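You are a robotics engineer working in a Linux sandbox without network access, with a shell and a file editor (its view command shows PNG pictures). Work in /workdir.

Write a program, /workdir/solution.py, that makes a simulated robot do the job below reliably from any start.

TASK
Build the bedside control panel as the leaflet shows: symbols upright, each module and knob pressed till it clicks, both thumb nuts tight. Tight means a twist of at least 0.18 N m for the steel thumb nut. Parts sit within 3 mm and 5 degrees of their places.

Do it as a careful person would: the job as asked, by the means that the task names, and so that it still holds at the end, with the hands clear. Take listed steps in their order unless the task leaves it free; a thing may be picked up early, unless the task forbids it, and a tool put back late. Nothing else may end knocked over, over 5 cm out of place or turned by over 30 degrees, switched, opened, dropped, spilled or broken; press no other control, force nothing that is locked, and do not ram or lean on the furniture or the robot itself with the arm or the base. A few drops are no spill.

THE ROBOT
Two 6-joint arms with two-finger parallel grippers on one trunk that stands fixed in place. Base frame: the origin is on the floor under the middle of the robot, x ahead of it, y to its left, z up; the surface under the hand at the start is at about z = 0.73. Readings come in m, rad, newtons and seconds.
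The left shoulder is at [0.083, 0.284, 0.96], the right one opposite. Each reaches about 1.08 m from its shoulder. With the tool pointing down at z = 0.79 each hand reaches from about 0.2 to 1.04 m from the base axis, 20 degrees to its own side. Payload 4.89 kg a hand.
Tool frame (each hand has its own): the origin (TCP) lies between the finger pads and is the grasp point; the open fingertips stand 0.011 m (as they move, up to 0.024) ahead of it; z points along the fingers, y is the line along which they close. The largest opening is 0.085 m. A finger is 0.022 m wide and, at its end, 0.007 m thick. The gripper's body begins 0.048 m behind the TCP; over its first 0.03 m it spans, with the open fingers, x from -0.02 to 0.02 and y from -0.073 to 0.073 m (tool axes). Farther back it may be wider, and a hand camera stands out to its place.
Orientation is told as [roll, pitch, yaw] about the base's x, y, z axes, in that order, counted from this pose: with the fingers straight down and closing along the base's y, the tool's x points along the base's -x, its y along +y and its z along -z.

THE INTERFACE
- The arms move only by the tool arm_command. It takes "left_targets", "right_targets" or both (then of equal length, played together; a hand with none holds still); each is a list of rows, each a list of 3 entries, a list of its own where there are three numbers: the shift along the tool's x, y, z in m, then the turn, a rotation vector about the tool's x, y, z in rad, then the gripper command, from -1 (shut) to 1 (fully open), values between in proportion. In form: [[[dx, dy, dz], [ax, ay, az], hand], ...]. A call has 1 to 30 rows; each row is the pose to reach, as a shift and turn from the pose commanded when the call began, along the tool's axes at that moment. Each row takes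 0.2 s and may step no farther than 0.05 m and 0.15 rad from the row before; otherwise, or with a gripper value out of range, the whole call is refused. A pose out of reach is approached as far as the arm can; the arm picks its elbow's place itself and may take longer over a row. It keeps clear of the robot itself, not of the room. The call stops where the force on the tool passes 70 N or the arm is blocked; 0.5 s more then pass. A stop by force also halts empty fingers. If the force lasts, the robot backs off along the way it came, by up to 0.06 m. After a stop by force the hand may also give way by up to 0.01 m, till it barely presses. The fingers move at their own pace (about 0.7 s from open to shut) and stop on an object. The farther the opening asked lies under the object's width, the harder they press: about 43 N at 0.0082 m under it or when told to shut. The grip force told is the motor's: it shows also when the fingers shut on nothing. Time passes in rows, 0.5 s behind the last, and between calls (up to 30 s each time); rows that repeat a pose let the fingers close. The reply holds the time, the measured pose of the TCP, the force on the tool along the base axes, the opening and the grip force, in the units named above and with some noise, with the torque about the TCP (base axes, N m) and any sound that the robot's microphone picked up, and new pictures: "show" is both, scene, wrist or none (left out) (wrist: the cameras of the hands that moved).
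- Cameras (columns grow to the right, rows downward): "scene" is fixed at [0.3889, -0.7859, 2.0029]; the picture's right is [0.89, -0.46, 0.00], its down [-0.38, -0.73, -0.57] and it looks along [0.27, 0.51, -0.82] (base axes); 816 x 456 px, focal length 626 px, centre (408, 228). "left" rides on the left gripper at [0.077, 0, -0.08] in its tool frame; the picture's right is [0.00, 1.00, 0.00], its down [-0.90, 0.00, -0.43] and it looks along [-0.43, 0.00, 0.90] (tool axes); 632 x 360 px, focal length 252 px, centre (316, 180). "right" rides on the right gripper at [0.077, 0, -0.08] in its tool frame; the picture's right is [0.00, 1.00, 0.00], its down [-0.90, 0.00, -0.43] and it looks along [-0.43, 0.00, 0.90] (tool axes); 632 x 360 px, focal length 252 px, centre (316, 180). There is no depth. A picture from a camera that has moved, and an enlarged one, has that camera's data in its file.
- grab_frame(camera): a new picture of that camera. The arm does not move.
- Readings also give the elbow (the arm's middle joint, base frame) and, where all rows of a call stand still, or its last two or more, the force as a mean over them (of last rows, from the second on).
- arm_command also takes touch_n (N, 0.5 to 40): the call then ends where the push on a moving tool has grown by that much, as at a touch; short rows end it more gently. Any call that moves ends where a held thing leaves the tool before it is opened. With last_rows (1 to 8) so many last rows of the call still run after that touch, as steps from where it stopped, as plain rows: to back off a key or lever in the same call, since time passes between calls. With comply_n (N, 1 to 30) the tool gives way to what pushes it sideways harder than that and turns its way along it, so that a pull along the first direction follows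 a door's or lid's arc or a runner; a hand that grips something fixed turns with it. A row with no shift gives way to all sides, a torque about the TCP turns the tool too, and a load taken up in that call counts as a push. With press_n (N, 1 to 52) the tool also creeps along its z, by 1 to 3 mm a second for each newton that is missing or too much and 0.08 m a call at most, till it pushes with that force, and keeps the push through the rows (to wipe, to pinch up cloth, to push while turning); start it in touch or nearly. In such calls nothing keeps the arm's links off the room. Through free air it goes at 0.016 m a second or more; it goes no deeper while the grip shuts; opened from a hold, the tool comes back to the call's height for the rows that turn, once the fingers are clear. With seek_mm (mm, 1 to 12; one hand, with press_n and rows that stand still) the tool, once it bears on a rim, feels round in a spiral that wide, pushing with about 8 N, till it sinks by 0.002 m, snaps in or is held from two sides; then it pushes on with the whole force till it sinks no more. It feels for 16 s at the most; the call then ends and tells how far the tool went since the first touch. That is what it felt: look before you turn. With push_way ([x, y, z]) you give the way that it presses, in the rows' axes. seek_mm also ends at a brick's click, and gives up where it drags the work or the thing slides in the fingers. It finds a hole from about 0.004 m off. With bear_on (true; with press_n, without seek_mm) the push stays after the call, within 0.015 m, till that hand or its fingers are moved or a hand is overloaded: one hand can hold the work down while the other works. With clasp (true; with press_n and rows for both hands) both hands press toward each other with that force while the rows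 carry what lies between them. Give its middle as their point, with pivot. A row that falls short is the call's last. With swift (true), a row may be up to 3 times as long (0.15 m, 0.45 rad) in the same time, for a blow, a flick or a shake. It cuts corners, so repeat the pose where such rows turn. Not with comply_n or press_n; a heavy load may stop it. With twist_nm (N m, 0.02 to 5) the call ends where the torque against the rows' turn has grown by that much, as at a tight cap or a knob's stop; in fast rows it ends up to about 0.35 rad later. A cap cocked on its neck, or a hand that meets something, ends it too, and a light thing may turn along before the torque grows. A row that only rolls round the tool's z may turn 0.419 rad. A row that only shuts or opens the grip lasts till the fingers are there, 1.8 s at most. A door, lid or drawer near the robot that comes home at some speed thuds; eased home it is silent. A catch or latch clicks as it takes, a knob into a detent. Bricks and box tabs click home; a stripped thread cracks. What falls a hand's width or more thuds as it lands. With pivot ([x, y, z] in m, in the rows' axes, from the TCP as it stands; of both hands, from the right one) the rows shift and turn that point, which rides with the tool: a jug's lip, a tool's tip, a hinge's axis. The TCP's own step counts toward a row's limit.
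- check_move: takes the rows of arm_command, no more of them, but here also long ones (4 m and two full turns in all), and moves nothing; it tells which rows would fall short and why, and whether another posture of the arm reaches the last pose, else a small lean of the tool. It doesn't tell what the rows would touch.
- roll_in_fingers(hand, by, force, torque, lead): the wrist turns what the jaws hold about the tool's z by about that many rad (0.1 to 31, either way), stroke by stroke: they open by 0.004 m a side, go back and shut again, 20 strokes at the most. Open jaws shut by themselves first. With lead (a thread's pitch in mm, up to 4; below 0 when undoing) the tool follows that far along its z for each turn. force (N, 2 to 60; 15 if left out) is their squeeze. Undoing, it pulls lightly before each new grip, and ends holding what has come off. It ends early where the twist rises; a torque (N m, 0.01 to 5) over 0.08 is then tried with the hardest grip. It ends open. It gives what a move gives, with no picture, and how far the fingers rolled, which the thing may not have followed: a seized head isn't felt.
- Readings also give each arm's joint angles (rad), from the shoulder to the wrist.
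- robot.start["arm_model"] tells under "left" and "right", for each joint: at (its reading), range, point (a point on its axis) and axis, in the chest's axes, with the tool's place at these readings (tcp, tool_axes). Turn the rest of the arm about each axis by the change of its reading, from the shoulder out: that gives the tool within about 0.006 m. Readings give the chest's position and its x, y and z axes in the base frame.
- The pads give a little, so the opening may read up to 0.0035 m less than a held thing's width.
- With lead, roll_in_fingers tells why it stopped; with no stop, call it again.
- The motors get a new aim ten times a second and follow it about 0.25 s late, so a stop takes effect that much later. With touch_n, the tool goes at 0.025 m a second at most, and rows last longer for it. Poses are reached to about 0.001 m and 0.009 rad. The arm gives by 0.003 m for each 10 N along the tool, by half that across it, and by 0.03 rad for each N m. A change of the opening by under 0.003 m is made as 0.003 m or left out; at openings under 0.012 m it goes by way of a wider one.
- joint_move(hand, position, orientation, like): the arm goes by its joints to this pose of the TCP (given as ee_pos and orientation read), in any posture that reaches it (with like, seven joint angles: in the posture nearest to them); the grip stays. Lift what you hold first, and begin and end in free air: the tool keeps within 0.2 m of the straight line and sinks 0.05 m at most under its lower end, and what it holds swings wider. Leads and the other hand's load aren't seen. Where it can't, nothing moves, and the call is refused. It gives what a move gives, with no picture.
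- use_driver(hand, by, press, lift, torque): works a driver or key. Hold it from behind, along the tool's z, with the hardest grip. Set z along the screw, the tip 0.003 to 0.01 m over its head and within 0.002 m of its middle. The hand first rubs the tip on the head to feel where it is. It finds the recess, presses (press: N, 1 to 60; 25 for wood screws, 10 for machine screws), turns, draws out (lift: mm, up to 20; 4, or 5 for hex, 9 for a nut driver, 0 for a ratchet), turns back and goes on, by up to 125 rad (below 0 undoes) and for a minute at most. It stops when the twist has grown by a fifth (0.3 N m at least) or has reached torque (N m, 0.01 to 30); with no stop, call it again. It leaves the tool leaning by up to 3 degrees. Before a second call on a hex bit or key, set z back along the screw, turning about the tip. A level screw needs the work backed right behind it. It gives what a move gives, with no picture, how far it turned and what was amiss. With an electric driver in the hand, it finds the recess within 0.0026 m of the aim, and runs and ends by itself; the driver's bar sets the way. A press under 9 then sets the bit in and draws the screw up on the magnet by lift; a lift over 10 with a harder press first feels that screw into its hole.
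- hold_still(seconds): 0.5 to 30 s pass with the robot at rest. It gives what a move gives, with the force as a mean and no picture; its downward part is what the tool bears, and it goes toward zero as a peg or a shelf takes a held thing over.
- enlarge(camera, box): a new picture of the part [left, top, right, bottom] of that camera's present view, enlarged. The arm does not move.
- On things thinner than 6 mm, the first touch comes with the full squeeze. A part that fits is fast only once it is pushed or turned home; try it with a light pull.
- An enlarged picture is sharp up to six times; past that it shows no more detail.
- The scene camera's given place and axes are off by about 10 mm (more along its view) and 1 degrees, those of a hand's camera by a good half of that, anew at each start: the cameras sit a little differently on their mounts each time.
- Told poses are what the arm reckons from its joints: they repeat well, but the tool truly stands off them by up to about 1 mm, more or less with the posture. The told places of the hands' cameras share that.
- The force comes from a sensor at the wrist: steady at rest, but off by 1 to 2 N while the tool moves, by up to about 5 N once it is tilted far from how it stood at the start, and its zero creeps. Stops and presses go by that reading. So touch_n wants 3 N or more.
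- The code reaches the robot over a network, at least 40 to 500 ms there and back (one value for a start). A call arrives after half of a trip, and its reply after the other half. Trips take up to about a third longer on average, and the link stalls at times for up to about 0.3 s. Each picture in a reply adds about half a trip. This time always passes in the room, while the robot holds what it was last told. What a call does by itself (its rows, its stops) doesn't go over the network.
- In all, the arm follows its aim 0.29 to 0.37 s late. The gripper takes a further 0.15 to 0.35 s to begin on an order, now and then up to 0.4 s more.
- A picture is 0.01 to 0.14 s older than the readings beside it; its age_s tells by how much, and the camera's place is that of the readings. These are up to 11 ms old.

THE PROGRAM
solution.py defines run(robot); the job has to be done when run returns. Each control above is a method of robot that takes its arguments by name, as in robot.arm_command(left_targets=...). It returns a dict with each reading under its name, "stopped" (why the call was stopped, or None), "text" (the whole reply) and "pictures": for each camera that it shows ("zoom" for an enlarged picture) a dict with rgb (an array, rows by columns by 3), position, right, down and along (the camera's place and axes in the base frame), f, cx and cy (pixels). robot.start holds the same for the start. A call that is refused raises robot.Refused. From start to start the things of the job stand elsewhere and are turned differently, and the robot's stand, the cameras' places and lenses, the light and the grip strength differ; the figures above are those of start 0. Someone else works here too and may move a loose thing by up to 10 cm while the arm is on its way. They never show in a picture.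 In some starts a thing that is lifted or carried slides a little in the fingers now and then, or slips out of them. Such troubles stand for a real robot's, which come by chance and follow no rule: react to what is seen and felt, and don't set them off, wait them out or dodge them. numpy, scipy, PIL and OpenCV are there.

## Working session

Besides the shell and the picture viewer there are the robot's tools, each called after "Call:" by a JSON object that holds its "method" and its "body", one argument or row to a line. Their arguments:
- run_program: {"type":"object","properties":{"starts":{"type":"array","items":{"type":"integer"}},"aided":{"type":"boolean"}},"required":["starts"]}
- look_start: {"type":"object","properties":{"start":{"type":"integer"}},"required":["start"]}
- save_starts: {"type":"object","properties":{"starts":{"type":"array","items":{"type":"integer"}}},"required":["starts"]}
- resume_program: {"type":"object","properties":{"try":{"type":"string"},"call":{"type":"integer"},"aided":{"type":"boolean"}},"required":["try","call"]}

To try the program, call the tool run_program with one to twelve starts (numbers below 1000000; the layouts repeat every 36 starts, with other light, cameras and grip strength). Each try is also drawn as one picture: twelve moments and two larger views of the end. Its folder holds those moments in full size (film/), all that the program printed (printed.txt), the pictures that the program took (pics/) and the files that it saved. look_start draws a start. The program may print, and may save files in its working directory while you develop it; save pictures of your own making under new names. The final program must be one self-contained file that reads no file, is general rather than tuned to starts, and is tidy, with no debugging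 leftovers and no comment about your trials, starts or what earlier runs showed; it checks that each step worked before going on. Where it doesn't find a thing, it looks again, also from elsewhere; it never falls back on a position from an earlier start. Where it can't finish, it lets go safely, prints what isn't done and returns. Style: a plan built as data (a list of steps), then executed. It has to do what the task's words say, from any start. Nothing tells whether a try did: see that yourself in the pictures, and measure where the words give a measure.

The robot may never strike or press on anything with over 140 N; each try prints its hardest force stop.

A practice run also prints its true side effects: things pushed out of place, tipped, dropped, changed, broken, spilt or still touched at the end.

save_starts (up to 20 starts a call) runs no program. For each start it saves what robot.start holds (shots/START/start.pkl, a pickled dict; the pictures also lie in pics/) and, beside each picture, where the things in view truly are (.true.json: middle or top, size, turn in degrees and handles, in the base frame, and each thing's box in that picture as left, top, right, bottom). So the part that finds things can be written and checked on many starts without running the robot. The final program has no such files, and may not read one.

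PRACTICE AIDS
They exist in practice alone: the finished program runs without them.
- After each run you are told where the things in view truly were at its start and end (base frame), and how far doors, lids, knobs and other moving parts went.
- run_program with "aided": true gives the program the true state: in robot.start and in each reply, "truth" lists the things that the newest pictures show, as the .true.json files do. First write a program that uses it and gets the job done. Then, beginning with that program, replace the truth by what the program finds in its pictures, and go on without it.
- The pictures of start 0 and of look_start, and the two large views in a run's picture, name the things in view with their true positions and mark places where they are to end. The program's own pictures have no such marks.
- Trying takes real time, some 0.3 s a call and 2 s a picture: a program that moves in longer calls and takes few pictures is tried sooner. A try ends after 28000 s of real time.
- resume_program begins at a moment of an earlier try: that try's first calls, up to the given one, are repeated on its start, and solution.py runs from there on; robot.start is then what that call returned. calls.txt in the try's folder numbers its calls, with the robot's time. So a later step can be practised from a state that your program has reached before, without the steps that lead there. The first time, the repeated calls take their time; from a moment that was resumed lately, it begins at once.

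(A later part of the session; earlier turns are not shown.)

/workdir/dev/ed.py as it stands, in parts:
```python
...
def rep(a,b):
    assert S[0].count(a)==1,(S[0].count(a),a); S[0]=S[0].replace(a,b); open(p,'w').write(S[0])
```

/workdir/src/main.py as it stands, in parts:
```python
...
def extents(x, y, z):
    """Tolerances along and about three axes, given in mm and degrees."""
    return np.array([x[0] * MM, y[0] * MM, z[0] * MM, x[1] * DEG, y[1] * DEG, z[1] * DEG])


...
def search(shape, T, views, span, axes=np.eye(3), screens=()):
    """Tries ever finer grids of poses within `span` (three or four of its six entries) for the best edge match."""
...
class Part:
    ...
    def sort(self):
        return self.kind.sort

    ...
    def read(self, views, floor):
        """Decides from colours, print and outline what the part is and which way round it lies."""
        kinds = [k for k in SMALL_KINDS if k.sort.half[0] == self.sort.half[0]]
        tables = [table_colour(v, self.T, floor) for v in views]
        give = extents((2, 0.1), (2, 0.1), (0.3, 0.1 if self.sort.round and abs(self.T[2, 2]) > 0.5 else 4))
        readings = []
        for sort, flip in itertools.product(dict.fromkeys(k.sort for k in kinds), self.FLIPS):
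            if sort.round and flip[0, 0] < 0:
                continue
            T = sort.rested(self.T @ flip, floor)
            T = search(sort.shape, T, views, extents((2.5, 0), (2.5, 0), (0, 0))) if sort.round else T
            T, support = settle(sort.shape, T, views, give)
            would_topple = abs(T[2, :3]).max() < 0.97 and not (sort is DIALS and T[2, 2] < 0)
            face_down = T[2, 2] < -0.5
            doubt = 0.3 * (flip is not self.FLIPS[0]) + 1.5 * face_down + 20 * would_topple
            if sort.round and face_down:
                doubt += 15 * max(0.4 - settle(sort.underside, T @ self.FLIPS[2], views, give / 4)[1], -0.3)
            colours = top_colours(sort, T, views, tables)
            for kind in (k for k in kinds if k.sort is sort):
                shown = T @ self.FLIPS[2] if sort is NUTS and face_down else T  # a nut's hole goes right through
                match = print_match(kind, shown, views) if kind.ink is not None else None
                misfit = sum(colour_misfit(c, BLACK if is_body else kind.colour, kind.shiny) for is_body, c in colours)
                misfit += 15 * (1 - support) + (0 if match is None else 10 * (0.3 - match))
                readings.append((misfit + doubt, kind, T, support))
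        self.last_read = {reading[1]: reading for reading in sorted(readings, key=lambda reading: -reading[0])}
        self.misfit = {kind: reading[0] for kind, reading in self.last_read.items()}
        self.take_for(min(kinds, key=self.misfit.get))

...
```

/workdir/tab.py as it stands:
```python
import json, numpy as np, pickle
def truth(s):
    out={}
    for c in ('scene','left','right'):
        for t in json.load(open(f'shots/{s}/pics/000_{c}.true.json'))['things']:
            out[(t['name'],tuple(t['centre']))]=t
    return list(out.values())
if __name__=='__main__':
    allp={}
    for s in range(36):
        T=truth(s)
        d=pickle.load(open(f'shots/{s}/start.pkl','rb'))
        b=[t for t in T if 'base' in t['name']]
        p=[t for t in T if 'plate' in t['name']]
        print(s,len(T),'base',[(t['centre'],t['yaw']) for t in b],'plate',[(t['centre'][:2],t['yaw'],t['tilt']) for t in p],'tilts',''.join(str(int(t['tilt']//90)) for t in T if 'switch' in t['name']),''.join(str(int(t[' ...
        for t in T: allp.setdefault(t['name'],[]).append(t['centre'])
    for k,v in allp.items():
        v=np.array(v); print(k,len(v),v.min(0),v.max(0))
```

```bash
cd /workdir; sed -n 1480,1760p src/main.py
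```

```text
        seats = [self.room.seat(step, yaw) for yaw in step.kind.turns]
        costs = [relief.strain_down(arm, T @ hold, points) + effort(arm, T @ hold) / 10 for T in seats]
        return min(costs), step.kind.turns[int(np.argmin(costs))]

    def seat_grips(self, step, relief=None):
        """The grips with which this step's seat is in reach, the easiest first."""
        relief = relief or self.seat_relief()
        grips = [Grip(self.best_seat(arm, step, relief, hold, hand_points(round((width + SPARE_OPENING) / MM)))[0], arm, hold, width, Z)
                 for arm, (hold, width) in itertools.product(self.arms, upright_holds(step.kind.sort)[:2])]
        return sorted((grip for grip in grips if grip.cost < math.inf), key=lambda grip: grip.cost)

    def seats_within(self, limit, shift=np.zeros(3)):
        """Whether all the seats still to fill can be reached at less than this cost, were the base shifted."""
        room, base = self.room, self.room.base
        relief = self.seat_relief(*room.loose)
        room.base = shifted(base, shift)
        within = all(any(grip.cost < limit for grip in self.seat_grips(step, relief)) for step in self.todo if step.kind)
        room.base = base
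        return within

    def base_grips(self):
        """The grips for sliding the base: on a rib between two empty pockets, or on a fitted part."""
        holds = []
        empty = [step for step in self.todo if step.kind and step.kind.sort.module]
        for a, b in zip(empty, empty[1:]):
            if a.seat[1] == b.seat[1]:
                width = b.seat[0] - a.seat[0] - 2 * a.kind.sort.shape.boxes[0, 1, 0] - 1.2 * MM
                holds += [(tool_hold((a.seat + b.seat) / 2 - 7.5 * MM * Z, turn(lean * DEG * X) @ -Z, side * X, width), width)
                          for side, lean in itertools.product((1, -1), range(-30, 31, 15))]
        plates = [step for step in self.room.fitted if step.kind is FACE_PLATE]
        for step in plates or self.room.fitted:
            holds += [(pose(at=step.seat) @ hold, width) for hold, width in upright_holds(step.kind.sort)]
        relief, grips = self.seat_relief(), []
        for arm, (hold, width) in itertools.product(self.arms, holds):
            cost = relief.strain_down(arm, self.room.base @ hold, arm.points(width + SPARE_OPENING))
            grips.append(Grip(cost + 10 * np.linalg.norm(hold[:2, 3]) + 4 * (1 + hold[2, 2]), arm, hold, width, Z))
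        return sorted((grip for grip in grips if grip.cost < math.inf), key=lambda grip: grip.cost)

    def grip_to_fit(self, part, step):
        """The best grip that takes the part straight to its seat, if there is one."""
        if part.T[2, 2] < 0.9:
            return None
        here, there = Relief(self.room, [part]), self.seat_relief(part)
        grips = []
        for arm, (hold, width) in itertools.product(self.arms, upright_holds(part.sort)):
            points = arm.points(width + SPARE_OPENING)
            cost = here.strain_down(arm, part.T @ hold, points) + effort(arm, part.T @ hold)
            if cost < math.inf:
                grips.append(Grip(cost + self.best_seat(arm, step, there, hold, points)[0], arm, hold, width, Z))
        return min((g for g in grips if g.cost < math.inf), key=lambda g: g.cost, default=None)

    def grips_to_carry(self, part, without=()):
        relief, grips = Relief(self.room, [part, *without]), []
        for arm, (hold, width, up) in itertools.product(self.arms, carrying_holds(part.sort, np.rint(part.T[2, :3]))):
            T = part.T @ hold
            cost = relief.strain_down(arm, T, arm.points(width + SPARE_OPENING)) + effort(arm, T)
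            leans = (1 + T[2, 2]) ** 2 + (1 + hold[:3, 2] @ up) ** 2
            cost += 6 * (1 - up[2]) + 4 * leans + 0.5 * (abs(hold[1, 1]) < 0.5 and not part.sort.round)
            if cost < math.inf:
                grips.append(Grip(cost, arm, hold, width, up))
        return sorted(grips, key=lambda g: g.cost)

    def stray_grips(self, part, top):
        """Grips from above on a thing of which only some points of its top are known. The best are deep, wide open
        and square to its narrow side; after troubles other sides get their turn."""
        relief, grips = Relief(self.room), []
        yaws = np.radians(np.arange(0, 360, 10))
        bounds = [np.percentile((top - part.T[:3, 3]) @ turn(yaw * Z), (1, 99), axis=0)[:, :2] for yaw in yaws]
        least_area = min(np.prod(high - low) for low, high in bounds)
        for yaw, (low, high), spare in ((*pair, spare) for pair in zip(yaws, bounds) for spare in (45, 25, 12, 7)):
            R, width = turn(yaw * Z), max(high[1] - low[1], 0.022)
            opening = min(width + spare * MM, MAX_OPENING)
            points = np.vstack([hand_points(round(w / MM)) for w in np.linspace(width, opening, 3)])
            askew = 6 * np.prod(high - low) / least_area - 80 * (opening - width)
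            askew += 0.3 * len(self.unsettled) * math.cos(2 * (yaw + self.searches))
            for arm, lean, depth in itertools.product(self.arms, (0, -20, 20), (18, 12, 7)):
                hold = tool_hold(R @ [*(low + high) / 2, part.sort.half[2] - depth * MM], R @ turn(lean * DEG * Y) @ -Z, R @ Y, width)
                cost = relief.strain_down(arm, part.T @ hold, points) / 3 + effort(arm, part.T @ hold)
                grips.append(Grip(cost + askew + abs(lean) / 10 - depth / 3, arm, hold, opening - SPARE_OPENING, Z))
        return sorted((grip for grip in grips if grip.cost < math.inf), key=lambda grip: grip.cost)

    def free_spot(self, part, grip, takers, keep_clear):
        """A pose on open table in which the grip can leave the part for one of `takers` to pick up; or None."""
        room, arm = self.room, grip.arm
        relief = Relief(room, [part])
        spots = Grid((0.3, -0.55), (1.0, 0.5), 0.025).points(room.floor).reshape(-1, 3)
        spots = spots[room.on_table(spots, 0.07) & keep_clear(spots)]
        room_around = relief.clearance(spots) - np.linalg.norm(part.sort.half[:2]) * (1.15 if part.kind is FACE_PLATE else 1)
        reach = {a: abs(np.linalg.norm(spots[:, :2] - a.root[:2], axis=1) - 0.62) for a in self.arms}
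        awkward = np.min([reach[a] + 0.05 * (a is not arm) for a in takers], 0)
        costs = (30 * np.maximum(0, 0.08 - room_around) + 10 * np.maximum(0, awkward - 0.17) + 10 * np.maximum(0, reach[arm] - 0.2)
                 + np.linalg.norm(spots - room.base[:3, 3], axis=1) + 0.5 * np.linalg.norm(spots - arm.T[:3, 3], axis=1)
                 + 0.3 * ~room.on_table(spots, 0.15))
        costs[(room_around < 0.02) | (np.min([reach[a] for a in takers], 0) > 0.26)] = math.inf
        hand, start, options = hand_points(round((grip.width + SPARE_OPENING) / MM)), part.T @ grip.hold, [(math.inf, None)]
        tipping = [(hold, hand_points(round((width + SPARE_OPENING) / MM))) for hold, width, up in carrying_holds(part.sort, grip.up)
                   if up[2] > grip.up[2] + 0.5 and abs(hold[:3, 2] @ (up - grip.up)) < (0.2 if part.sort.round else 0.01)]

        def strain(T):
            """That of setting the part down at T, and of taking it up from there if it has yet to be tipped."""
            now = relief.strain_down(arm, T @ grip.hold, hand) + 0.15 * gap(T @ grip.hold, start)[1]
            later = (relief.strain_down(a, T @ hold, points) for a in self.arms for hold, points in tipping)
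            return now + min(min(later, default=0), 8) if now < math.inf else now

        for i in np.argsort(costs)[:60]:
            if costs[i] >= options[min(8, len(options)) - 1][0] - 0.2:
                break
            options += [(costs[i] + strain(T), T) for T in resting_poses(part.sort, grip.up, spots[i], arm.floor)]
            options.sort(key=lambda option: option[0])
        loaded = np.vstack([hand, carry(inverse(grip.hold), part.sort.skin)])
        return next((T for cost, T in options[:8] if cost < math.inf
                     and relief.route(arm, arm.aloft(start, loaded), arm.aloft(T @ grip.hold, loaded), loaded)), None)

    # ---- handling

    def pick(self, part, choose):
        """Picks the part up with the grip that `choose` gives once the part is seen to lie as thought.
        Returns that grip, or None when `choose` gives none."""
        for _ in range(4):
            kind, grip = part.kind, choose()
            if grip is None:
                return None
            arm = grip.arm
            self.travel(arm, part.T @ grip.hold, grip.width + SPARE_OPENING)
            as_thought = self.inspect(arm, part)
            if part.kind is not kind:
                return None
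            if as_thought and Relief(self.room, [part]).strain(arm, part.T @ grip.hold, arm.points()) < math.inf:
                break
        else:
            raise Trouble(f'the {part.kind.name} keeps showing differently', part.T)
        short = arm.lower(part.T @ grip.hold, 6)
        if short > 3 * MM:
            arm.balked.append(arm.T)
            raise Trouble(f'the fingers met something at the {part.kind.name}', part.T)
        if arm.stopped:
            arm.go(shifted(arm.T, 2 * MM * Z))
        arm.set_opening(0)
        if abs(arm.width - grip.width) > 3 * MM:
            arm.set_opening(grip.width + SPARE_OPENING)
            raise Trouble(f'the fingers missed the {part.kind.name}', part.T)
        self.room.loose.remove(part)
        off = (inverse(arm.T) @ part.T - inverse(grip.hold))[:3, 3] * [1, 0, 1]  # the fingers centre it along y
        arm.load, arm.load_pose, arm.load_width = part, shifted(inverse(grip.hold), off), grip.width
        arm.lift()
        return grip

    def set_down(self, arm, T):
        stray = arm.load.kind is STRAY
        self.travel(arm, T @ inverse(arm.load_pose))
        if not stray:
            with contextlib.suppress(Trouble):  # the touch tells the height, and the next grip begins with a look
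                self.measure_load(arm)
        doubt = 42 * MM if stray else 4 * MM
        if arm.lower(shifted(T @ inverse(arm.load_pose), -doubt * Z), 4) > doubt + 10 * MM:
            raise Trouble(f'something is in the way under the {arm.load.kind.name}', T)
        part = arm.let_go()
        if stray:
            return self.look_again(arm, T[:3, 3])
        part.T = part.sort.rested(pose(T[:3, :3], part.T[:3, 3]), arm.floor)
        self.room.loose.append(part)
        arm.lift()

    def clear_stray(self, point):
        """Looks near a point for a part that lies askew or on top of something, and puts it on open table.
        Tells whether there was one."""
        room, point = self.room, np.array([*point[:2], self.room.floor + 0.03])
        self.searches += 1
        looker = min(self.arms, key=lambda arm: abs(np.linalg.norm(point - arm.root) - 0.6))
        views = self.look_around(looker, point, (24, 24, 12, 24, 24), 0.27, high=12)
        self.take_stock(views, point)
        relief, coarse, fine = Relief(room), Grid(point - 0.19, point + 0.19, 1.6 * MM), Grid(point - 0.22, point + 0.22, MM)

        def known(grid):
            cells = grid.points(room.floor)
            return np.where(room.on_table(cells, 0) & ~apart(cells, [pose(at=point)], 0.17), relief.ample[relief.cells(cells)].T, 1)

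        fitted = [room.seat(step) for step in room.fitted if step.kind.sort.round]
        on_things = (known(coarse) > 0.007) & (known(coarse) < 0.08) & apart(coarse.points(0), fitted, 0.015)
        top = find_round_stray(views, coarse, on_things, looker.floor)
        if top is None:
            top = find_stray(views, fine, known(fine), looker.floor)
        if top is not None:
            self.carry_off(top)
        return top is not None

    def carry_off(self, top):
        """Takes the thing that has these points on its top to open table, unless it proves to be fast."""
        part = Part(STRAY, pose(at=[*(top[:, :2].min(0) + top[:, :2].max(0)) / 2, np.percentile(top[:, 2], 80) - STRAY.sort.half[2]]))
        for grip in self.stray_grips(part, top)[:10]:
            spot = self.free_spot(part, grip, self.arms, lambda points: apart(points, [part.T], 0.1))
            if spot is not None:
                break
        else:
            raise Trouble('no grip reaches a stray part', part.T)
        arm, goal = grip.arm, part.T @ grip.hold
        self.room.loose.append(part)
        try:
            self.travel(arm, shifted(goal, 0.04 * Z), grip.width + SPARE_OPENING)
        finally:
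            self.room.loose.remove(part)
        empty = arm.weight
        if arm.lower(goal, 4) > 6 * MM:
            raise Trouble('the fingers met something at a stray part', part.T)
        arm.set_opening(0)
        arm.command([arm.row(shifted(arm.T, Z * h * MM)) for h in (5, 10, 15, 20, 20, 20)], touch_n=10)
        if arm.stopped or arm.width < 9 * MM or arm.weight > empty + 3.5:
            arm.lower(goal, 4)
            arm.set_opening(grip.width + SPARE_OPENING)
            raise Trouble('a stray part could not be lifted', part.T)
        arm.load, arm.load_pose, arm.load_width = part, inverse(grip.hold), arm.width
        self.set_down(arm, spot)

    def shift(self, part, takers, keep_clear=lambda points: True, depth=0):
        """Moves a part to open table, tipping it toward upright; or moves a neighbour that is in the way of that."""
        spots = []

        def choose():
            for grip in self.grips_to_carry(part)[:25]:
                spots.append(self.free_spot(part, grip, takers, keep_clear))
                if spots[-1] is not None:
                    return grip
            return None

        kind, grip = part.kind, self.pick(part, choose)
        if grip:
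            return self.set_down(grip.arm, spots[-1])
        if part.kind is not kind:
            return None
        neighbours = sorted((p for p in self.room.loose if p is not part), key=lambda p: gap(p.T, part.T)[0])[:6]
        for count in (1, 2, 3) if depth < 2 else ():
            for blockers in itertools.combinations(neighbours, count):
                if self.grips_to_carry(part, blockers):
                    away = lambda points: keep_clear(points) & apart(points, [part.T], 0.2)
                    return self.shift(blockers[0], self.arms, away, depth + 1)
        if part.kind is FACE_PLATE:
            raise Trouble('no grip reaches the face plate', part.T)
        self.room.loose.remove(part)
        return self.carry_off(part.sort.top(part.T))

    def slide_base(self, shift):
        """Draws the base over the table by a level shift."""
        for _ in range(3):
            grips = self.base_grips()
            if not grips:
                raise Stuck('the base is out of reach')
            _, arm, hold, width, _ = grips[0]
            self.travel(arm, self.room.base @ hold, width + SPARE_OPENING)
            if self.measure_base(arm):
                break
        goal = self.room.base @ hold
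        if arm.lower(goal, 6) > 3 * MM:
            raise Trouble('the fingers met something at the base', goal)
        arm.set_opening(0)
        start = arm.T
        if abs(arm.width - width) < 3.5 * MM:
            arm.command([arm.row(shifted(start, shift * f)) for f in np.linspace(0.1, 1, 10)], touch_n=25)
        self.room.base = shifted(self.room.base, arm.T[:3, 3] - start[:3, 3])
        arm.set_opening(width + SPARE_OPENING)
        arm.lift()
        self.measure_base(arm)

    def fetch(self, step):
        """Brings the step's part, upright in a hand, to just above its seat; returns that arm and the tool's seated pose."""
        if self.unsettled and np.linalg.norm(self.unsettled[-1][:2] - self.room.base[:2, 3]) < 0.28:
            self.clear_stray(self.room.base[:3, 3])
        if not self.seat_grips(step):
            self.bring_near(step)
        earlier = []
        for _ in range(8):
            part, seat = self.find(step.kind), self.room.seat(step)
            takers = {grip.arm for grip in self.seat_grips(step, self.seat_relief(part))}
            if not takers:
                nearest = min(self.room.loose, key=lambda other: gap(other.T, seat)[0] - other.sort.half[0])
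                self.shift(nearest, self.arms, lambda points: apart(points, [seat], 0.2))
                continue
            part.kind = step.kind
            grip = self.pick(part, lambda: self.grip_to_fit(part, step) if part.kind is step.kind else None)
            if grip:
                break
            if part is self.find(step.kind) and not self.grip_to_fit(part, step):
```

```bash
cd /workdir; sed -n 1760,2005p src/main.py; cat dev/t42.py; cat dev/hooks.py
```

```text
            if part is self.find(step.kind) and not self.grip_to_fit(part, step):
                earlier.append(part.T)
                self.shift(part, takers, lambda points: apart(points, earlier[:-1], 0.08))
        else:
            raise Trouble(f'the {step.kind.name} could not be brought to hand')
        arm, self.carried_to = grip.arm, step
        seat = self.hover(arm, step, inverse(arm.load_pose))
        self.measure_load(arm)
        if part.sort.module:
            self.check_print(arm)
        goal = seat @ inverse(arm.load_pose)
        if arm.lower(shifted(goal, Z * (part.sort.rim + 4 * MM)), 6) > 3 * MM:
            raise Trouble(f'something lies on the seat of the {step.kind.name}', seat)
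        return arm, goal

    def press_on_top(self, arm, step):
        """Presses a part home with the fingertips; tells whether it clicked or stands at its height."""
        sort, seat = step.kind.sort, self.room.seat(step)
        arm.opening = 4 * MM if sort.round else 16 * MM
        closing = seat[:3, :3].T @ arm.T[:3, 1]
        goal = seat @ tool_hold(sort.half[2] * Z, -Z, unit((closing if sort.round else np.rint(closing)) * [1, 1, 0]), arm.opening)
        arm.go(shifted(goal, Z * (sort.rim + 15 * MM)))
        home = False
        if arm.lower(shifted(goal, -3 * MM * Z), 5) < sort.rim + 1.5 * MM:
            home = arm.press(30) or abs(arm.T[2, 3] - goal[2, 3]) < 1.2 * MM
        arm.opening = 2 * sort.half[1] + SPARE_OPENING
        arm.go(shifted(goal, Z * (sort.rim + 25 * MM)))
        return home

    def run_down(self, arm, step, turned):
        """Turns a nut on its stud, stroke by stroke, till it is tight. `turned` is how far it has gone already."""
        width, arm.load = 2 * NUTS.half[1], None
        grasp = (self.room.seat(step) @ tool_hold(2 * MM * Z, -Z, Y, width))[:3, 3]
        relief, points = self.seat_relief(), arm.points(width + 8 * MM)

        def free_roll(way):
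            poses = (pose(arm.T[:3, :3] @ turn(way * 0.1 * k * Z), grasp + 4 * MM * Z) for k in range(1, 60))
            return 0.1 * len(list(itertools.takewhile(lambda T: relief.strain(arm, T, points) < math.inf, poses))) - 0.1

        def roll(angle, pace, sink=0.0, **options):
            count = math.ceil(abs(angle) / pace)
            down = -sink * arm.T[2, :3]
            arm.command([(down * k / count, angle * k / count * Z) for k in range(1, count + 1)], **options)

        limit = turned + 70
        while turned < limit:
            if arm.opening or free_roll(1) < 0.9:
                arm.set_opening(width + 8 * MM)
                if free_roll(-1) > 0.1:
                    arm.go(shifted(arm.T, 8 * MM * Z))
                    roll(-free_roll(-1), 0.4)
                arm.lower(pose(turn(lean_and_yaw(arm.T[:3, :3])[1] * Z) @ DOWN, grasp), 8)
                arm.set_opening(0)
                if abs(arm.width - width) > 3 * MM:
                    raise Trouble('the thumb nut is not between the fingers', arm.T)
            pace = 0.4 if turned + free_roll(1) < 31 else 0.14
            angle = min(max(free_roll(1), 0.1), 29 * pace)
            yaw, slack_twist = lean_and_yaw(arm.T[:3, :3])[1], arm.twist if arm.twist < 0.2 else 0
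            roll(angle, pace, MM * angle / (2 * math.pi), twist_nm=0.15, **({'press_n': 4} if turned < 7 else {}))
            turned += max((yaw - lean_and_yaw(arm.T[:3, :3])[1] + 0.3) % (2 * math.pi) - 0.3, 1)
            if arm.stopped and self.tighten(arm, free_roll(1), slack_twist):
                return
        arm.set_opening(width + 8 * MM)
        self.carry_off(NUTS.top(self.room.seat(step)))
        raise Trouble('the thumb nut turned without getting tight')

    def tighten(self, arm, room_to_turn, slack_twist):
        """Turns on in small steps; tells whether the twist has twice come well over what a tight nut needs."""
        twists = [0, 0]
        for _ in range(min(12, int(room_to_turn / 0.06))):
            arm.command([(np.zeros(3), 0.06 * Z)])
            twists.append(arm.twist - slack_twist)
            if min(twists[-2:]) > 2.2 * TIGHT or max(twists[-2:]) < max(twists) - 0.05:  # enough, or the fingers slip
                break
        return sorted(twists)[-2] > 1.4 * TIGHT

    def confirm(self, arm, step):
        arm.lift()
        if not self.sits(arm, step):
            raise Trouble(f'the {step.kind.name} does not show on its seat', self.room.seat(step))

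    # ---- the steps

    def look_over(self, _):
        try:
            self.survey()
        finally:
            self.searches += 1

    def bring_near(self, _):
        """Slides the base toward the robot, clearing its way first, where some of its seats are out of reach."""
        room = self.room
        outline = carry(room.base, BASE.corners()[0])

        def room_beside(shift, points):
            way = cv2.convexHull(np.vstack([outline, outline + shift])[:, :2].astype(np.float32))
            return np.array([-cv2.pointPolygonTest(way, (float(x), float(y)), True) for x, y, _ in points])

        def in_the_way(shift):
            return [part for part in room.loose if room_beside(shift, carry(part.T, part.sort.skin)).min() < 15 * MM]

        if self.seats_within(1.2):
            return
        shifts = [np.array([-x, y, 0]) for x in np.arange(0.02, 0.32, 0.02) for y in (0, -0.04, 0.04, -0.08, 0.08)]
        shifts.sort(key=lambda shift: np.linalg.norm(shift) + 0.03 * len(in_the_way(shift)))
        shift = next((s for s in shifts if room.on_table(outline + s, 0.02).all() and self.seats_within(0.5, s)), None)
        if shift is None:
            raise Stuck('there is no place for the base where all its seats are in reach')
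        for _ in range(12):
            for part in in_the_way(shift)[:1]:
                self.shift(part, self.arms, lambda points: room_beside(shift, points) > 0.06 + part.sort.half[0])
        if not in_the_way(shift):
            self.slide_base(shift)
        if not self.seats_within(1.2):
            raise Trouble('the base is still too far off')

    def snap_in(self, step):
        """Sets a module or knob on its seat and presses it till it clicks."""
        arm, clicked, rim = self.already_on(step), False, step.kind.sort.rim
        if not arm:
            arm, goal = self.fetch(step)
            arm.lower(shifted(goal, -2 * MM * Z), 4)
            unslid = self.room.seat(step) @ upright_holds(step.kind.sort)[0][0]
            caught = arm.T[2, 3] > min(goal[2, 3], unslid[2, 3]) + rim - 2 * MM
            clicked = arm.clicked or arm.press(26, seek=4 if caught else None)
            if not clicked and arm.T[2, 3] - goal[2, 3] > rim - 3 * MM:
                raise Trouble(f'the {step.kind.name} did not go in')
            arm.let_go()
            self.confirm(arm, step)
        if not clicked and not self.press_on_top(arm, step):
            self.carry_off(step.kind.sort.top(shifted(self.room.seat(step), Z * rim / 2)))
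            raise Trouble(f'the {step.kind.name} did not click')

    def lay_on(self, step):
        """Lays the face plate over the modules and studs."""
        arm, goal = self.fetch(step)
        on_studs = arm.lower(shifted(goal, -3 * MM * Z), 5) > 7 * MM
        arm.press(12, seek=3 if on_studs else None)
        if arm.T[2, 3] - goal[2, 3] > 4 * MM:
            raise Trouble('the face plate did not go down')
        arm.let_go()
        self.confirm(arm, step)

    def screw_on(self, step):
        """Sets a thumb nut on its stud, runs it down and tightens it."""
        arm = self.already_on(step)
        if not arm:
            arm, goal = self.fetch(step)
            if arm.lower(goal, 4) > NUTS.rim - 1.5 * MM:
                arm.press(6, seek=3)
            if arm.T[2, 3] - goal[2, 3] > NUTS.rim - 1.5 * MM:
                raise Trouble('the thumb nut did not find its stud')
        self.run_down(arm, step, 0 if arm.load else 31)
        arm.set_opening(2 * NUTS.half[1] + 8 * MM)
        self.confirm(arm, step)

    # ---- running the plan

    def recover(self, trouble):
        """Gets the hands up and empty, and looks again where things may have moved."""
        for arm in self.arms:
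            if not arm.load and not arm.opening:
                arm.set_opening(min(arm.width + SPARE_OPENING, MAX_OPENING))
            arm.lift()
        if trouble.near is not None and self.room.base is not None:
            looker = min(self.arms, key=lambda arm: (not arm.load, np.linalg.norm(arm.T[:3, 3] - trouble.near)))
            self.unsettled.append(trouble.near)
            self.look_again(looker, trouble.near)
        for arm in (arm for arm in self.arms if arm.load):
            hold = inverse(arm.load_pose)
            ups = sorted([*np.eye(3), *-np.eye(3)], key=lambda up: hold[:3, 2] @ up - 0.25 * up[2])
            arm.load.T = arm.T @ arm.load_pose
            spot = self.free_spot(arm.load, Grip(0, arm, hold, arm.load_width, ups[0]), [arm], lambda points: True)
            if spot is None:
                raise Stuck(f'there is no room to put the {arm.load.kind.name} down')
            self.set_down(arm, spot)

    def do(self, step):
        trouble = None
        for _ in range(self.ATTEMPTS):
            try:
                if trouble:
                    self.recover(trouble)
                return step.action(self, step)
            except Trouble as new:
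                trouble = new
            except (ValueError, IndexError, cv2.error) as error:
                trouble = Trouble(f'a measurement could not be worked out ({error})')
            print(f'Trying again: {trouble}.')
        raise Stuck(str(trouble))

    def withdraw(self):
        """Lets go of whatever is still held and takes both hands clear."""
        for _ in range(3):
            try:
                self.recover(Trouble('the work ends'))
                for arm in sorted(self.arms, key=lambda arm: -gap(arm.T, arm.rest)[0]):
                    self.travel(arm, arm.rest, MAX_OPENING, rest_other=False)
                return
            except (Trouble, Stuck) as trouble:
                print(f'While withdrawing: {trouble}.')
        for arm in (arm for arm in self.arms if arm.load):
            with contextlib.suppress(Trouble):
                arm.lower(shifted(arm.T, Z * (arm.floor - arm.T[2, 3])), 4)
                arm.let_go()
                arm.lift()

    def carry_out(self, plan):
        self.todo = list(plan)
        try:
            while self.todo:
                step = self.todo[0]
                self.do(step)
                if step.kind:
                    self.room.fit(step)
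                self.todo, self.carried_to, self.unsettled = self.todo[1:], None, []
                for arm in self.arms:
                    arm.balked.clear()
        except Stuck as reason:
            print(f'Stopped: {reason}.')
        self.withdraw()
        left = [step.kind.name if step.kind else step.action.__name__.replace('_', ' ') for step in self.todo]
        print(f'Not done: {", ".join(left)}.' if left else 'The panel is built.')


def seated(action, kind, x, y, z):
    return Step(action, kind, np.array([x, y, z]) * MM)


# The leaflet's steps, in its order. Seats are in mm on the base, whose +y is up for the symbols.
PLAN = [
    Step(Worker.look_over, None, None),
    Step(Worker.bring_near, None, None),
    *[seated(Worker.snap_in, kind, *seat, FRAME_TOP)
      for kind, seat in zip((THERMOSTAT, SOCKET, CHARGER, FAN), WIDE_SEATS)],
    *[seated(Worker.snap_in, kind, *seat, FRAME_TOP)
      for kind, seat in zip((READING, CEILING, MASTER, NIGHT, PRIVACY, MAID, CEILING, READING), SWITCH_SEATS)],
    seated(Worker.lay_on, FACE_PLATE, 0, 0, FRAME_TOP),
    *[seated(Worker.screw_on, THUMB_NUT, x, 0, 41) for x in STUDS],
    seated(Worker.snap_in, GOLD_KNOB, *WIDE_SEATS[0], 49),
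    seated(Worker.snap_in, BLACK_KNOB, *WIDE_SEATS[3], 49),
]


def run(robot):
    Worker(robot).carry_out(PLAN)
"""close-up reads of modules: cache poses; then re-read from each flip"""
from load import *
import pickle, main
from multiprocessing import Pool
KN={k.name:k for k in (*SMALL_KINDS,FACE_PLATE)}
def collect(run):
    c='/workdir/dev/reads_%s.pkl'%run
    if os.path.exists(c): return pickle.load(open(c,'rb'))
    try: cp=call_pics(run)
    except AssertionError: return []
    mounts={}; out=[]; floors={}; lines=[re.match(r'\[(\d+) \d+\] +(.*)',l) for l in open(rdir(run)+'/log.txt')]; lines=[(int(m[1]),m[2]) for m in lines if m]
    for i,(n,t) in enumerate(lines):
        if t.startswith('calibrate'):
            side=cp[n].split('_')[-1][:-4]; mounts[side]=nums(re.search(r'\[(.*)\]',t)[1])/1000; floors[side]=nums(re.search(r'\((.*?)\)',t)[1])[2]
        g=re.match(r'read \S+ (.*(?:switch|module)) \((.*)\) up\[(.*?)\] sup (\S+)',t)
        if not(g and n in cp): continue
        kind,at,up=KN[g[1]],nums(g[2]),nums(g[3]); best=None
        w=next((float(m[1]) for _,u in lines[i:] for m in [re.match(r"[lr] \{'touch_n': 6\}.* w (\S+)",u)] if m),.054)
        for side in mounts:
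            v=view(cp[n],mounts[side],w)
            for T in resting_poses(kind.sort,up,at,floors[side]):
                T,s=align(kind.sort.shape,T,[v],extents((1,0),(1,0),(0,11)))
                s-=np.linalg.norm(T[:3,3]-at)*100
                if kind.ink is not None and up[2]>.5: s+=.1*(print_match(kind,T,[v]) or 0)
                if best is None or s>best[0]: best=(s,side,T)
        out.append((run,n,cp[n],mounts[best[1]],floors[best[1]],w,kind.name,best[2],float(g[4])))
    pickle.dump(out,open(c,'wb')); return out
def job(run):
    res=[]
    for run,n,f,mount,floor,w,name,T0,sup in collect(run):
        v=view(f,mount,w); kind=KN[name]; r=[]
        for flip in Part.FLIPS:
            T,s=align(kind.sort.shape,kind.sort.rested(T0@flip,floor),[v],extents((7,0),(7,0),(0,10)),extents((0,.02),(0,.02),(.3,.02)))
            if abs(T[2,:3]).max()<.97: continue
            p=Part(kind,T); p.read([v],floor); p.take_for(kind)
            r.append((bool(p.T[:3,2]@T0[:3,2]>.9), bool(p.T[:3,1]@T0[:3,1]>.9) or kind is SOCKET or T0[2,2]<.5, round(float(p.support),2),round(float(p.misfit[kind]),1)))
        res.append((run,n,name,np.rint(T0[2,:3]),sup,r))
    return res
if __name__=='__main__':
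    runs=sorted(os.path.basename(d) for a in sys.argv[1:] for d in glob.glob('/workdir/runs/'+a))
    with Pool(2) as P: R=sum(P.map(job,runs,1),[])
    bad=[x for x in R if not all(a and b for a,b,*_ in x[5])]
    for x in bad: print(x[0][-3:],x[1],x[2][:8],x[3],x[4],' '.join('%s%s %.2f %.1f|'%('zZ'[a],'yY'[bool(b)],s,m) for a,b,s,m in x[5]))
    print(len(R),'first wrong',sum(not(x[5][0][0] and x[5][0][1]) for x in R if x[5]),'others wrong',sum(not(a and b) for x in R for a,b,*_ in x[5][1:]))


# ================= development hooks
import pickle, sys, time, traceback, resource, os
_log = open('log.txt', 'w', buffering=1)
_S = {'clock': 0, 'n': 0, 'depth': 0, 'img': 0, 'step': ''}
def _L(*a): print('[%d %.0f]' % (_S['n'], _S['clock']), *a, file=_log)
def _p(T): return '(%.4f %.4f %.4f)' % tuple(T[:3, 3])
def _names(sh): return next((k for k, v in globals().items() if v is sh and k.isupper()), 'PANEL')
def _draw(v, shape, T, screens=(), tag=''):
    im = v.pixels.clip(0, 255).astype(np.uint8)
    e = Edges(v, shape, T, screens)
    if len(e.points):
        o, c = e.nearest(2)
        for u, oo, cc in zip(e.at, o, c):
            cv2.circle(im, tuple(int(x) for x in u * 16), 14, (0, 255, 0) if abs(oo) < 1.2 and cc > .5 else (255, 0, 255), -1, cv2.LINE_AA, 4)
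    cv2.putText(im, tag, (4, 14), 0, .45, (255, 255, 0), 1)
    cv2.imwrite('f%04d_%d.jpg' % (_S['n'], _S['img']), im[..., ::-1], [1, 85]); _S['img'] += 1
_rng = np.random.default_rng(int(time.time() * 1000) % 100000)
if INJECT: Worker.ATTEMPTS = 7
class _Spy:
    def __init__(s, r): s._r = r; s.start = r.start; s.Refused = r.Refused
    def __getattr__(s, k):
        def f(**kw):
            if k == 'arm_command' and INJECT and 'w' in _S and len(kw) == 1:
                (key, rows), = kw.items(); arm = next(a for a in _S['w'].arms if a.side in key)
                if arm.load and arm.load.kind is not FACE_PLATE and len(rows) > 2 and _rng.random() < INJECT * (2 if arm.load.sort.round else 1):
                    j = int(_rng.integers(1, len(rows))); rows = (rows + rows[-1:] * 4)[:j + 3]
                    rows = [[a, b, g if i < j else 2 * (arm.load_width + .012) / .085 - 1] for i, (a, b, g) in enumerate(rows)]
                    _L('INJECT', arm.load.kind.name, j, len(kw[key])); s._r.arm_command(**{key: rows}); _S['n'] += 1
                    kw = {key: [[[0, 0, 0], [0, 0, 0], -1]]}
            r = getattr(s._r, k)(**kw); _S['n'] += 1; _S['clock'] = r.get('clock', _S['clock'])
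            if k == 'arm_command':
                h = 'left' if 'left_targets' in kw else 'right'; o = {a: b for a, b in kw.items() if 'targets' not in a and a != 'push_way'}
                extra = [l for l in r['text'].split('\n') if not l.startswith(('left_', 'right_', 'chest', 'clock', 'right joints', 'left joints', 'stops so far', 'heard', 'stopped')) and l.strip()]
                if o or r.get('stopped') or r.get('heard') or extra or len(kw[h + '_targets']) == 1 or not any(np.any(r_[:2]) for r_ in kw[h + '_targets']):
                    _L('   ', h[0], o, r[h + '_ee_pos'], 'F', r[h + '_ft_force'], 'Tz', r[h + '_torque'][2], 'w', r[h + '_width'], r.get('stopped') or '', r.get('heard') or '', extra or '')
            return r
        return f
_align = align
def align(shape, T, views, span, slack=0.0, axes=np.eye(3), screens=()):
    T2, s = _align(shape, T, views, span, slack, axes, screens)
    who = sys._getframe(1).f_code.co_name
    if who not in ('best_reading', 'take_stock', '<listcomp>', 'pin_down', 'odd_guesses', 'find_plate', 'find_round_stray'):
        d = axes.T @ (T2[:3, 3] - T[:3, 3]) * 1000; w = axes.T @ turn_vector(T2[:3, :3] @ T[:3, :3].T) / DEG
        tag = '%s %s sup %.2f d %s w %s' % (who, _names(shape), s, d.round(1), w.round(1))
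        _L('  ', tag, _p(T2))
        if views: _draw(views[0], shape, T2, screens, tag)
    return T2, s
_cal = calibrate
def calibrate(shape, T, views, far):
    T2, s = _cal(shape, T, views, far); _L('calibrate', len(views), _p(T2), '%.2f' % s, (views[0].mount * 1000).round(1), 'yaw %.2f' % math.degrees(math.atan2(T2[1, 0], T2[0, 0])))
    return T2, s
def _wrap(cls, name, post=None):
    f = getattr(cls, name)
    def g(self, *a, **k):
        r = f(self, *a, **k); post(self, r, *a, **k); return r
    setattr(cls, name, g)
def _desc(p): return '%s %s up%s sup %.2f %s' % (p.kind.name, _p(p.T), np.rint(p.T[2, :3]).astype(int), p.support, sorted(round(float(m), 1) for m in p.misfit.values())[:2])
_wrap(Worker, 'take_stock', lambda w, r, v, around=None: [_L('stock', len(w.room.loose), 'cpu %.0f' % time.process_time())] + [_L('     ', _desc(p)) for p in w.room.loose if around is None or np.linalg.norm(p.T[:2, 3] - around[:2]) < .2])
_wrap(Worker, 'inspect', lambda w, r, arm, p: _L('   read', r, _desc(p)))
_wrap(Worker, 'pick', lambda w, r, p, c: r and _L('  picked', p.kind.name, r.arm.side, 'cost %.1f' % r.cost, 'hold z', r.hold[:3, 2].round(2), 'y', r.hold[:3, 1].round(1), 'up', r.up.round()))
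_wrap(Worker, 'set_down', lambda w, r, arm, T: _L('  set down', _p(T)))
_pm = print_match
def print_match(kind, T, views):
    m = _pm(kind, T, views)
    if sys._getframe(1).f_code.co_name == 'sits': _L('   seat print', m)
    if sys._getframe(1).f_code.co_name == 'check_print' and (m or 0) > .4: _L('   hand print', kind.name[:6], round(m, 2))
    return m
_wrap(Worker, 'slide_base', lambda w, r, s: _L('  slid', s, _p(w.room.base)))
_fs = find_stray
def find_stray(views, grid, known, floor):
    b = _fs(views, grid, known, floor)
    _L('  stray', None if b is None else (len(b), b.mean(0).round(3), np.round(cv2.minAreaRect(b[:, :2].astype(np.float32))[1], 3), np.percentile(b[:, 2], (5, 80, 95)).round(3)), 'cpu %.0f' % time.process_time())
    ims = []
    for v in views[:4]:
        im = v.pixels.clip(0, 255).astype(np.uint8)
        if b is not None:
            for u in v.project(b[::3]).astype(int).clip(0, v.size - 1): im[u[1], u[0]] = (0, 255, 0)
        ims.append(im[:300, 116:516])
    cv2.imwrite('s%04d.jpg' % _S['n'], np.hstack(ims)[..., ::-1], [1, 85])
    w = _S['w']; pickle.dump(dict(mount=views[0].mount, told=[v.told for v in views], known=known.astype(np.float16), low=grid.low, floor=floor, n=_S['n']), open('s%04d.pkl' % _S['n'], 'wb'))
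    return b
_frs = find_round_stray
def find_round_stray(*a):
    b = _frs(*a); _L('  round stray', None if b is None else b.mean(0).round(4)); return b
_lower = Arm.lower
def _lo(self, T, touch):
    before = (T[:3, 3] - self.T[:3, 3]) * 1000
    r = _lower(self, T, touch); _L('    lower from', before.round(1), 'short %.1f' % (r * 1000), 'off', ((self.T[:2, 3] - T[:2, 3]) * 1000).round(1), '%.1f deg' % (gap(self.T, T)[1] / DEG)); return r
Arm.lower = _lo
_do = Worker.do
def _d(self, step):
    _L('STEP', step.action.__name__, step.kind and step.kind.name, 'cpu %.0f' % time.process_time(), 'mem', resource.getrusage(0).ru_maxrss // 1024)
    _S['w'] = self; _do(self, step)
Worker.do = _d
_ti = Trouble.__init__
def _t(self, what, near=None): _ti(self, what, near); _L('TROUBLE', what, None if near is None else _p(near), traceback.format_exc() if 'worked out' in what else '')
Trouble.__init__ = _t
_run = run
def run(robot):
    try: _run(_Spy(robot))
    except Exception: _L(traceback.format_exc()); raise
    _L('END cpu %.0f' % time.process_time())
```

```bash
cd /workdir/dev; export OMP_NUM_THREADS=1 OPENBLAS_NUM_THREADS=1; cat ed.py; python - <<'E'
from ed import rep
rep("""            T = search(sort.shape, T, views, extents((2.5, 0), (2.5, 0), (0, 0))) if sort.round else T
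""","""            if sort.round or len(views) == 1:
                T = search(sort.shape, T, views, extents((2.5, 0), (2.5, 0), (0, 0)) * (1 if sort.round else 2))
""")
E
time timeout 560 python t42.py '036*' '034*'
```

```text
p='/workdir/src/main.py'; S=[open(p).read()]
def rep(a,b):
    assert S[0].count(a)==1,(S[0].count(a),a); S[0]=S[0].replace(a,b); open(p,'w').write(S[0])
209 385 reading  [1. 0. 0.] 0.79 zY 0.81 -1.0| zY 0.81 -1.0| zY 0.82 -1.4| zY 0.82 -1.1|
221 226 charger  [-1.  0.  0.] 0.87 zY 0.87 4.6| zY 0.87 4.6| zY 0.87 4.2| zY 0.87 4.2|
221 228 charger  [1. 0. 0.] 0.33 zY 0.76 5.3| zY 0.76 5.3| zY 0.87 3.3| zY 0.87 3.3|
221 230 charger  [-1.  0.  0.] 0.65 zY 0.72 7.1| zY 0.72 7.1| zY 0.65 7.9| zY 0.65 7.9|
221 232 charger  [-1.  0.  0.] 0.6 zY 0.75 5.3| zY 0.75 5.3| zY 0.87 3.0| zY 0.87 3.0|
221 242 charger  [0. 0. 1.] 0.61 zY 0.89 4.0| zy 0.89 4.0| zy 0.89 3.5| zY 0.89 3.5|
221 265 charger  [0. 0. 1.] 0.63 zY 0.89 5.1| zy 0.89 5.1| zy 0.90 4.7| zY 0.90 4.7|
221 288 charger  [0. 0. 1.] 0.62 zY 0.91 4.7| zy 0.91 4.7| zy 0.91 4.5| zY 0.91 4.5|
554 first wrong 8 others wrong 24
real	1m42.660s
user	3m16.453s
sys	0m0.212s
```

```bash
cd /workdir/dev; export OMP_NUM_THREADS=1 OPENBLAS_NUM_THREADS=1; sed -n 1,80p sv.py; grep -n "charger" ../runs/036_start221/log.txt | cut -c1-200 | head -60
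```

```text
"""offline replay of the survey"""
import sys; sys.path.insert(0,'/workdir/dev')
from load import *
import pickle, main
from tab import truth
from multiprocessing import Pool
class R: pass
R.start=pickle.load(open('/workdir/shots/5/start.pkl','rb'))
def prepared(run,fresh=False):
    cp=call_pics(run); cal=[]
    for l in open(rdir(run)+'/log.txt'):
        m=re.match(r'\[(\d+) \d+\] +calibrate (\d+)',l)
        if m: cal.append((int(m[1]),int(m[2])))
    since=cal[-3][0] if len(cal)>2 else 0; cal=cal[-2:]
    w=Worker(R); w.todo=list(PLAN); arms={a.side:a for a in w.arms}
    vs={n:view(f,arms[f.split('_')[-1][:-4]].mount) for n,f in cp.items() if since<n<=cal[1][0]}
    ns=sorted(vs); views=[vs[n] for n in ns]; room=w.room
    cache='/workdir/dev/cache_%s.pkl'%run
    if os.path.exists(cache) and not fresh:
        ml,mr,fl,room.table,room.leaflet,room.base,info=pickle.load(open(cache,'rb'))
        arms['left'].mount[:]=ml; arms['right'].mount[:]=mr; room.floor=np.mean(fl); arms['left'].floor,arms['right'].floor=fl
        return w,views,info
    close=[[vs[n] for n in ns if n<=c][-k:] for c,k in cal]
    first=[v for v in views if not any(v in c for c in close)]
    w.find_table(first[:4]); w.find_leaflet(first)
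    w.find_base([v for v in first if 'right' in v.name]); info=[]
    for a,c in zip(w.arms,close):
        T,s=calibrate(room.panel,room.base,c,[v for v in first if a.side in v.name]); room.base,a.floor=T,T[2,3]
        info.append('%.2f/%.2f'%(s,settle(BASE,T@Part.FLIPS[1],c,extents((1,.1),(1,.1),(1,.5)))[1]))
    room.floor=np.mean([a.floor for a in w.arms]); w.find_table(views); w.find_leaflet(views)
    pickle.dump((w.arms[0].mount,w.arms[1].mount,[a.floor for a in w.arms],room.table,room.leaflet,room.base,info),open(cache,'wb'))
    return w,views,info
def job(run):
    cv2.setNumThreads(1)
    w,views,info=prepared(run,'-f' in sys.argv); room=w.room
    import time; t0=time.process_time()
    w.take_stock(views)
    tr=[t for t in truth(int(run.split('start')[1])%36) if 'base' not in t['name']]
    out=str((w.arms[0].mount*1000).round())+str((w.arms[1].mount*1000).round())+'\n' if '-m' in sys.argv else ''
    out+='%s cal %s base err %s found %d cpu %.0f minsup %.2f maxmis %.1f'%(run,info,np.round([gap(room.base,true_base(run))[0]*1000,gap(room.base,true_base(run))[1]/DEG],1),len(room.loose),time.process_time()-t0,min(p.support for p in room.loose),max(p.misfit[p.kind] for p in room.loose))
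    left=list(room.loose)
    for t in tr:
        p=min(left,key=lambda p:np.linalg.norm(p.T[:2,3]-t['centre'][:2])); d=np.linalg.norm(p.T[:2,3]-t['centre'][:2])
        if d>0.012: out+='\n    MISSED %s %s tilt %s'%(t['name'],t['centre'],t['tilt']); continue
        left.remove(p)
        if p.kind.name!=t['name'] or abs(math.degrees(math.acos(np.clip(p.T[2,2],-1,1)))-t['tilt'])>20 or d>0.004: out+='\n    WRONG %s tilt %s as %s up %s d %.0f'%(t['name'],t['tilt'],p.kind.name,np.rint(p.T[2,:3]),d*1000)
    nuts=[p for p in left if p.kind is THUMB_NUT]
    if len(nuts)!=2: out+='\n    NUTS %d'%len(nuts)
    for p in left:
        if p not in nuts: out+='\n    EXTRA %s %s sup %.2f mis %.1f'%(p.kind.name,p.T[:3,3].round(3),p.support,p.misfit[p.kind])
    return out
if __name__=='__main__':
    runs=sorted(os.path.basename(d) for a in sys.argv[1:] if a[0]!='-' for d in glob.glob('/workdir/runs/'+a))
    with Pool(2) as P:
        for o in P.imap(job,runs): print(o,flush=True)
11:[58 127]       charger module (1.0056 0.4247 0.7430) up[0 0 1] sup 0.94 [-3.7, 6.9]
142:[162 469] STEP snap_in charger module cpu 122 mem 263
144:[164 473]    read True charger module (1.0056 0.4245 0.7428) up[0 0 1] sup 0.96 [-1.9, 10.6]
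148:[167 483]   picked charger module left cost 0.8 hold z [ 0.   -0.38 -0.92] y [1. 0. 0.] up [-0. -0.  1.]
156:[171 492] TROUBLE something is in the way under the charger module (0.6250 0.3000 0.7433) 
166:[182 548] TROUBLE something is in the way under the charger module (0.6250 0.3000 0.7433) 
176:[192 596] TROUBLE something is in the way under the charger module (0.6250 0.3000 0.7433) 
186:[202 643] TROUBLE something is in the way under the charger module (0.6250 0.3000 0.7433) 
188:[207 656] TROUBLE the charger module slipped out of the fingers (0.6367 0.2816 0.9393) 
195:[216 703]    read True charger module (0.6252 0.2903 0.7431) up[ 0  0 -1] sup 0.98 [2.5, 2.5]
199:[219 712]   picked charger module left cost 6.9 hold z [-0.71  0.    0.71] y [-0. -1. -0.] up [ 1.  0. -0.]
210:[226 730]    read False charger module (0.6244 0.3006 0.7530) up[-1  0  0] sup 0.87 [4.8, 13.0]
212:[228 735]    read False charger module (0.6268 0.2972 0.7535) up[1 0 0] sup 0.33 [11.4, 17.3]
214:[230 740]    read False charger module (0.6245 0.3006 0.7532) up[-1  0  0] sup 0.65 [8.1, 16.0]
216:[232 745]    read True charger module (0.6277 0.2970 0.7532) up[-1  0  0] sup 0.60 [11.2, 13.7]
220:[235 754]   picked charger module left cost 0.9 hold z [ 0.71  0.   -0.71] y [-0. -1. -0.] up [ 0. -0.  1.]
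231:[242 770]    read True charger module (0.6750 0.3757 0.7431) up[0 0 1] sup 0.61 [7.9, 11.4]
235:[245 778]   picked charger module left cost 0.2 hold z [-0. -0. -1.] y [-0. -1.  0.] up [0. 0. 1.]
247:[253 802] TROUBLE the charger module did not go in None 
260:[265 824]    read True charger module (0.6249 0.3017 0.7430) up[0 0 1] sup 0.63 [9.7, 11.6]
264:[268 834]   picked charger module left cost 0.1 hold z [-0. -0. -1.] y [-0. -1.  0.] up [0. 0. 1.]
276:[276 864] TROUBLE the charger module did not go in None 
289:[288 886]    read True charger module (0.6263 0.3002 0.7429) up[0 0 1] sup 0.62 [9.5, 10.7]
293:[291 895]   picked charger module left cost 0.1 hold z [-0. -0. -1.] y [-0. -1.  0.] up [0. 0. 1.]
302:[296 904] TROUBLE something lies on the seat of the charger module (0.7341 -0.0997 0.7552) 
326:[327 1018]    read False charger module (0.6232 0.2984 0.7433) up[ 0  0 -1] sup 0.40 [15.6, 15.6]
328:[329 1021]    read True charger module (0.6243 0.2987 0.7430) up[ 0  0 -1] sup 0.97 [2.6, 2.6]
332:[332 1031]   picked charger module left cost 6.8 hold z [0.71 0.   0.71] y [0. 1. 0.] up [-1.  0.  0.]
343:[339 1048]    read False charger module (0.6211 0.2959 0.7533) up[-1  0  0] sup 0.68 [5.5, 13.6]
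345:[341 1051]    read True charger module (0.6222 0.2972 0.7532) up[-1  0  0] sup 0.80 [3.6, 12.8]
349:[344 1060]   picked charger module left cost 0.7 hold z [ 0.71  0.   -0.71] y [0. 1. 0.] up [0. 0. 1.]
360:[352 1077]    read True charger module (0.6751 0.3744 0.7432) up[0 0 1] sup 0.91 [3.2, 14.8]
364:[355 1086]   picked charger module left cost 0.2 hold z [-0. -0. -1.] y [0. 1. 0.] up [0. 0. 1.]
```

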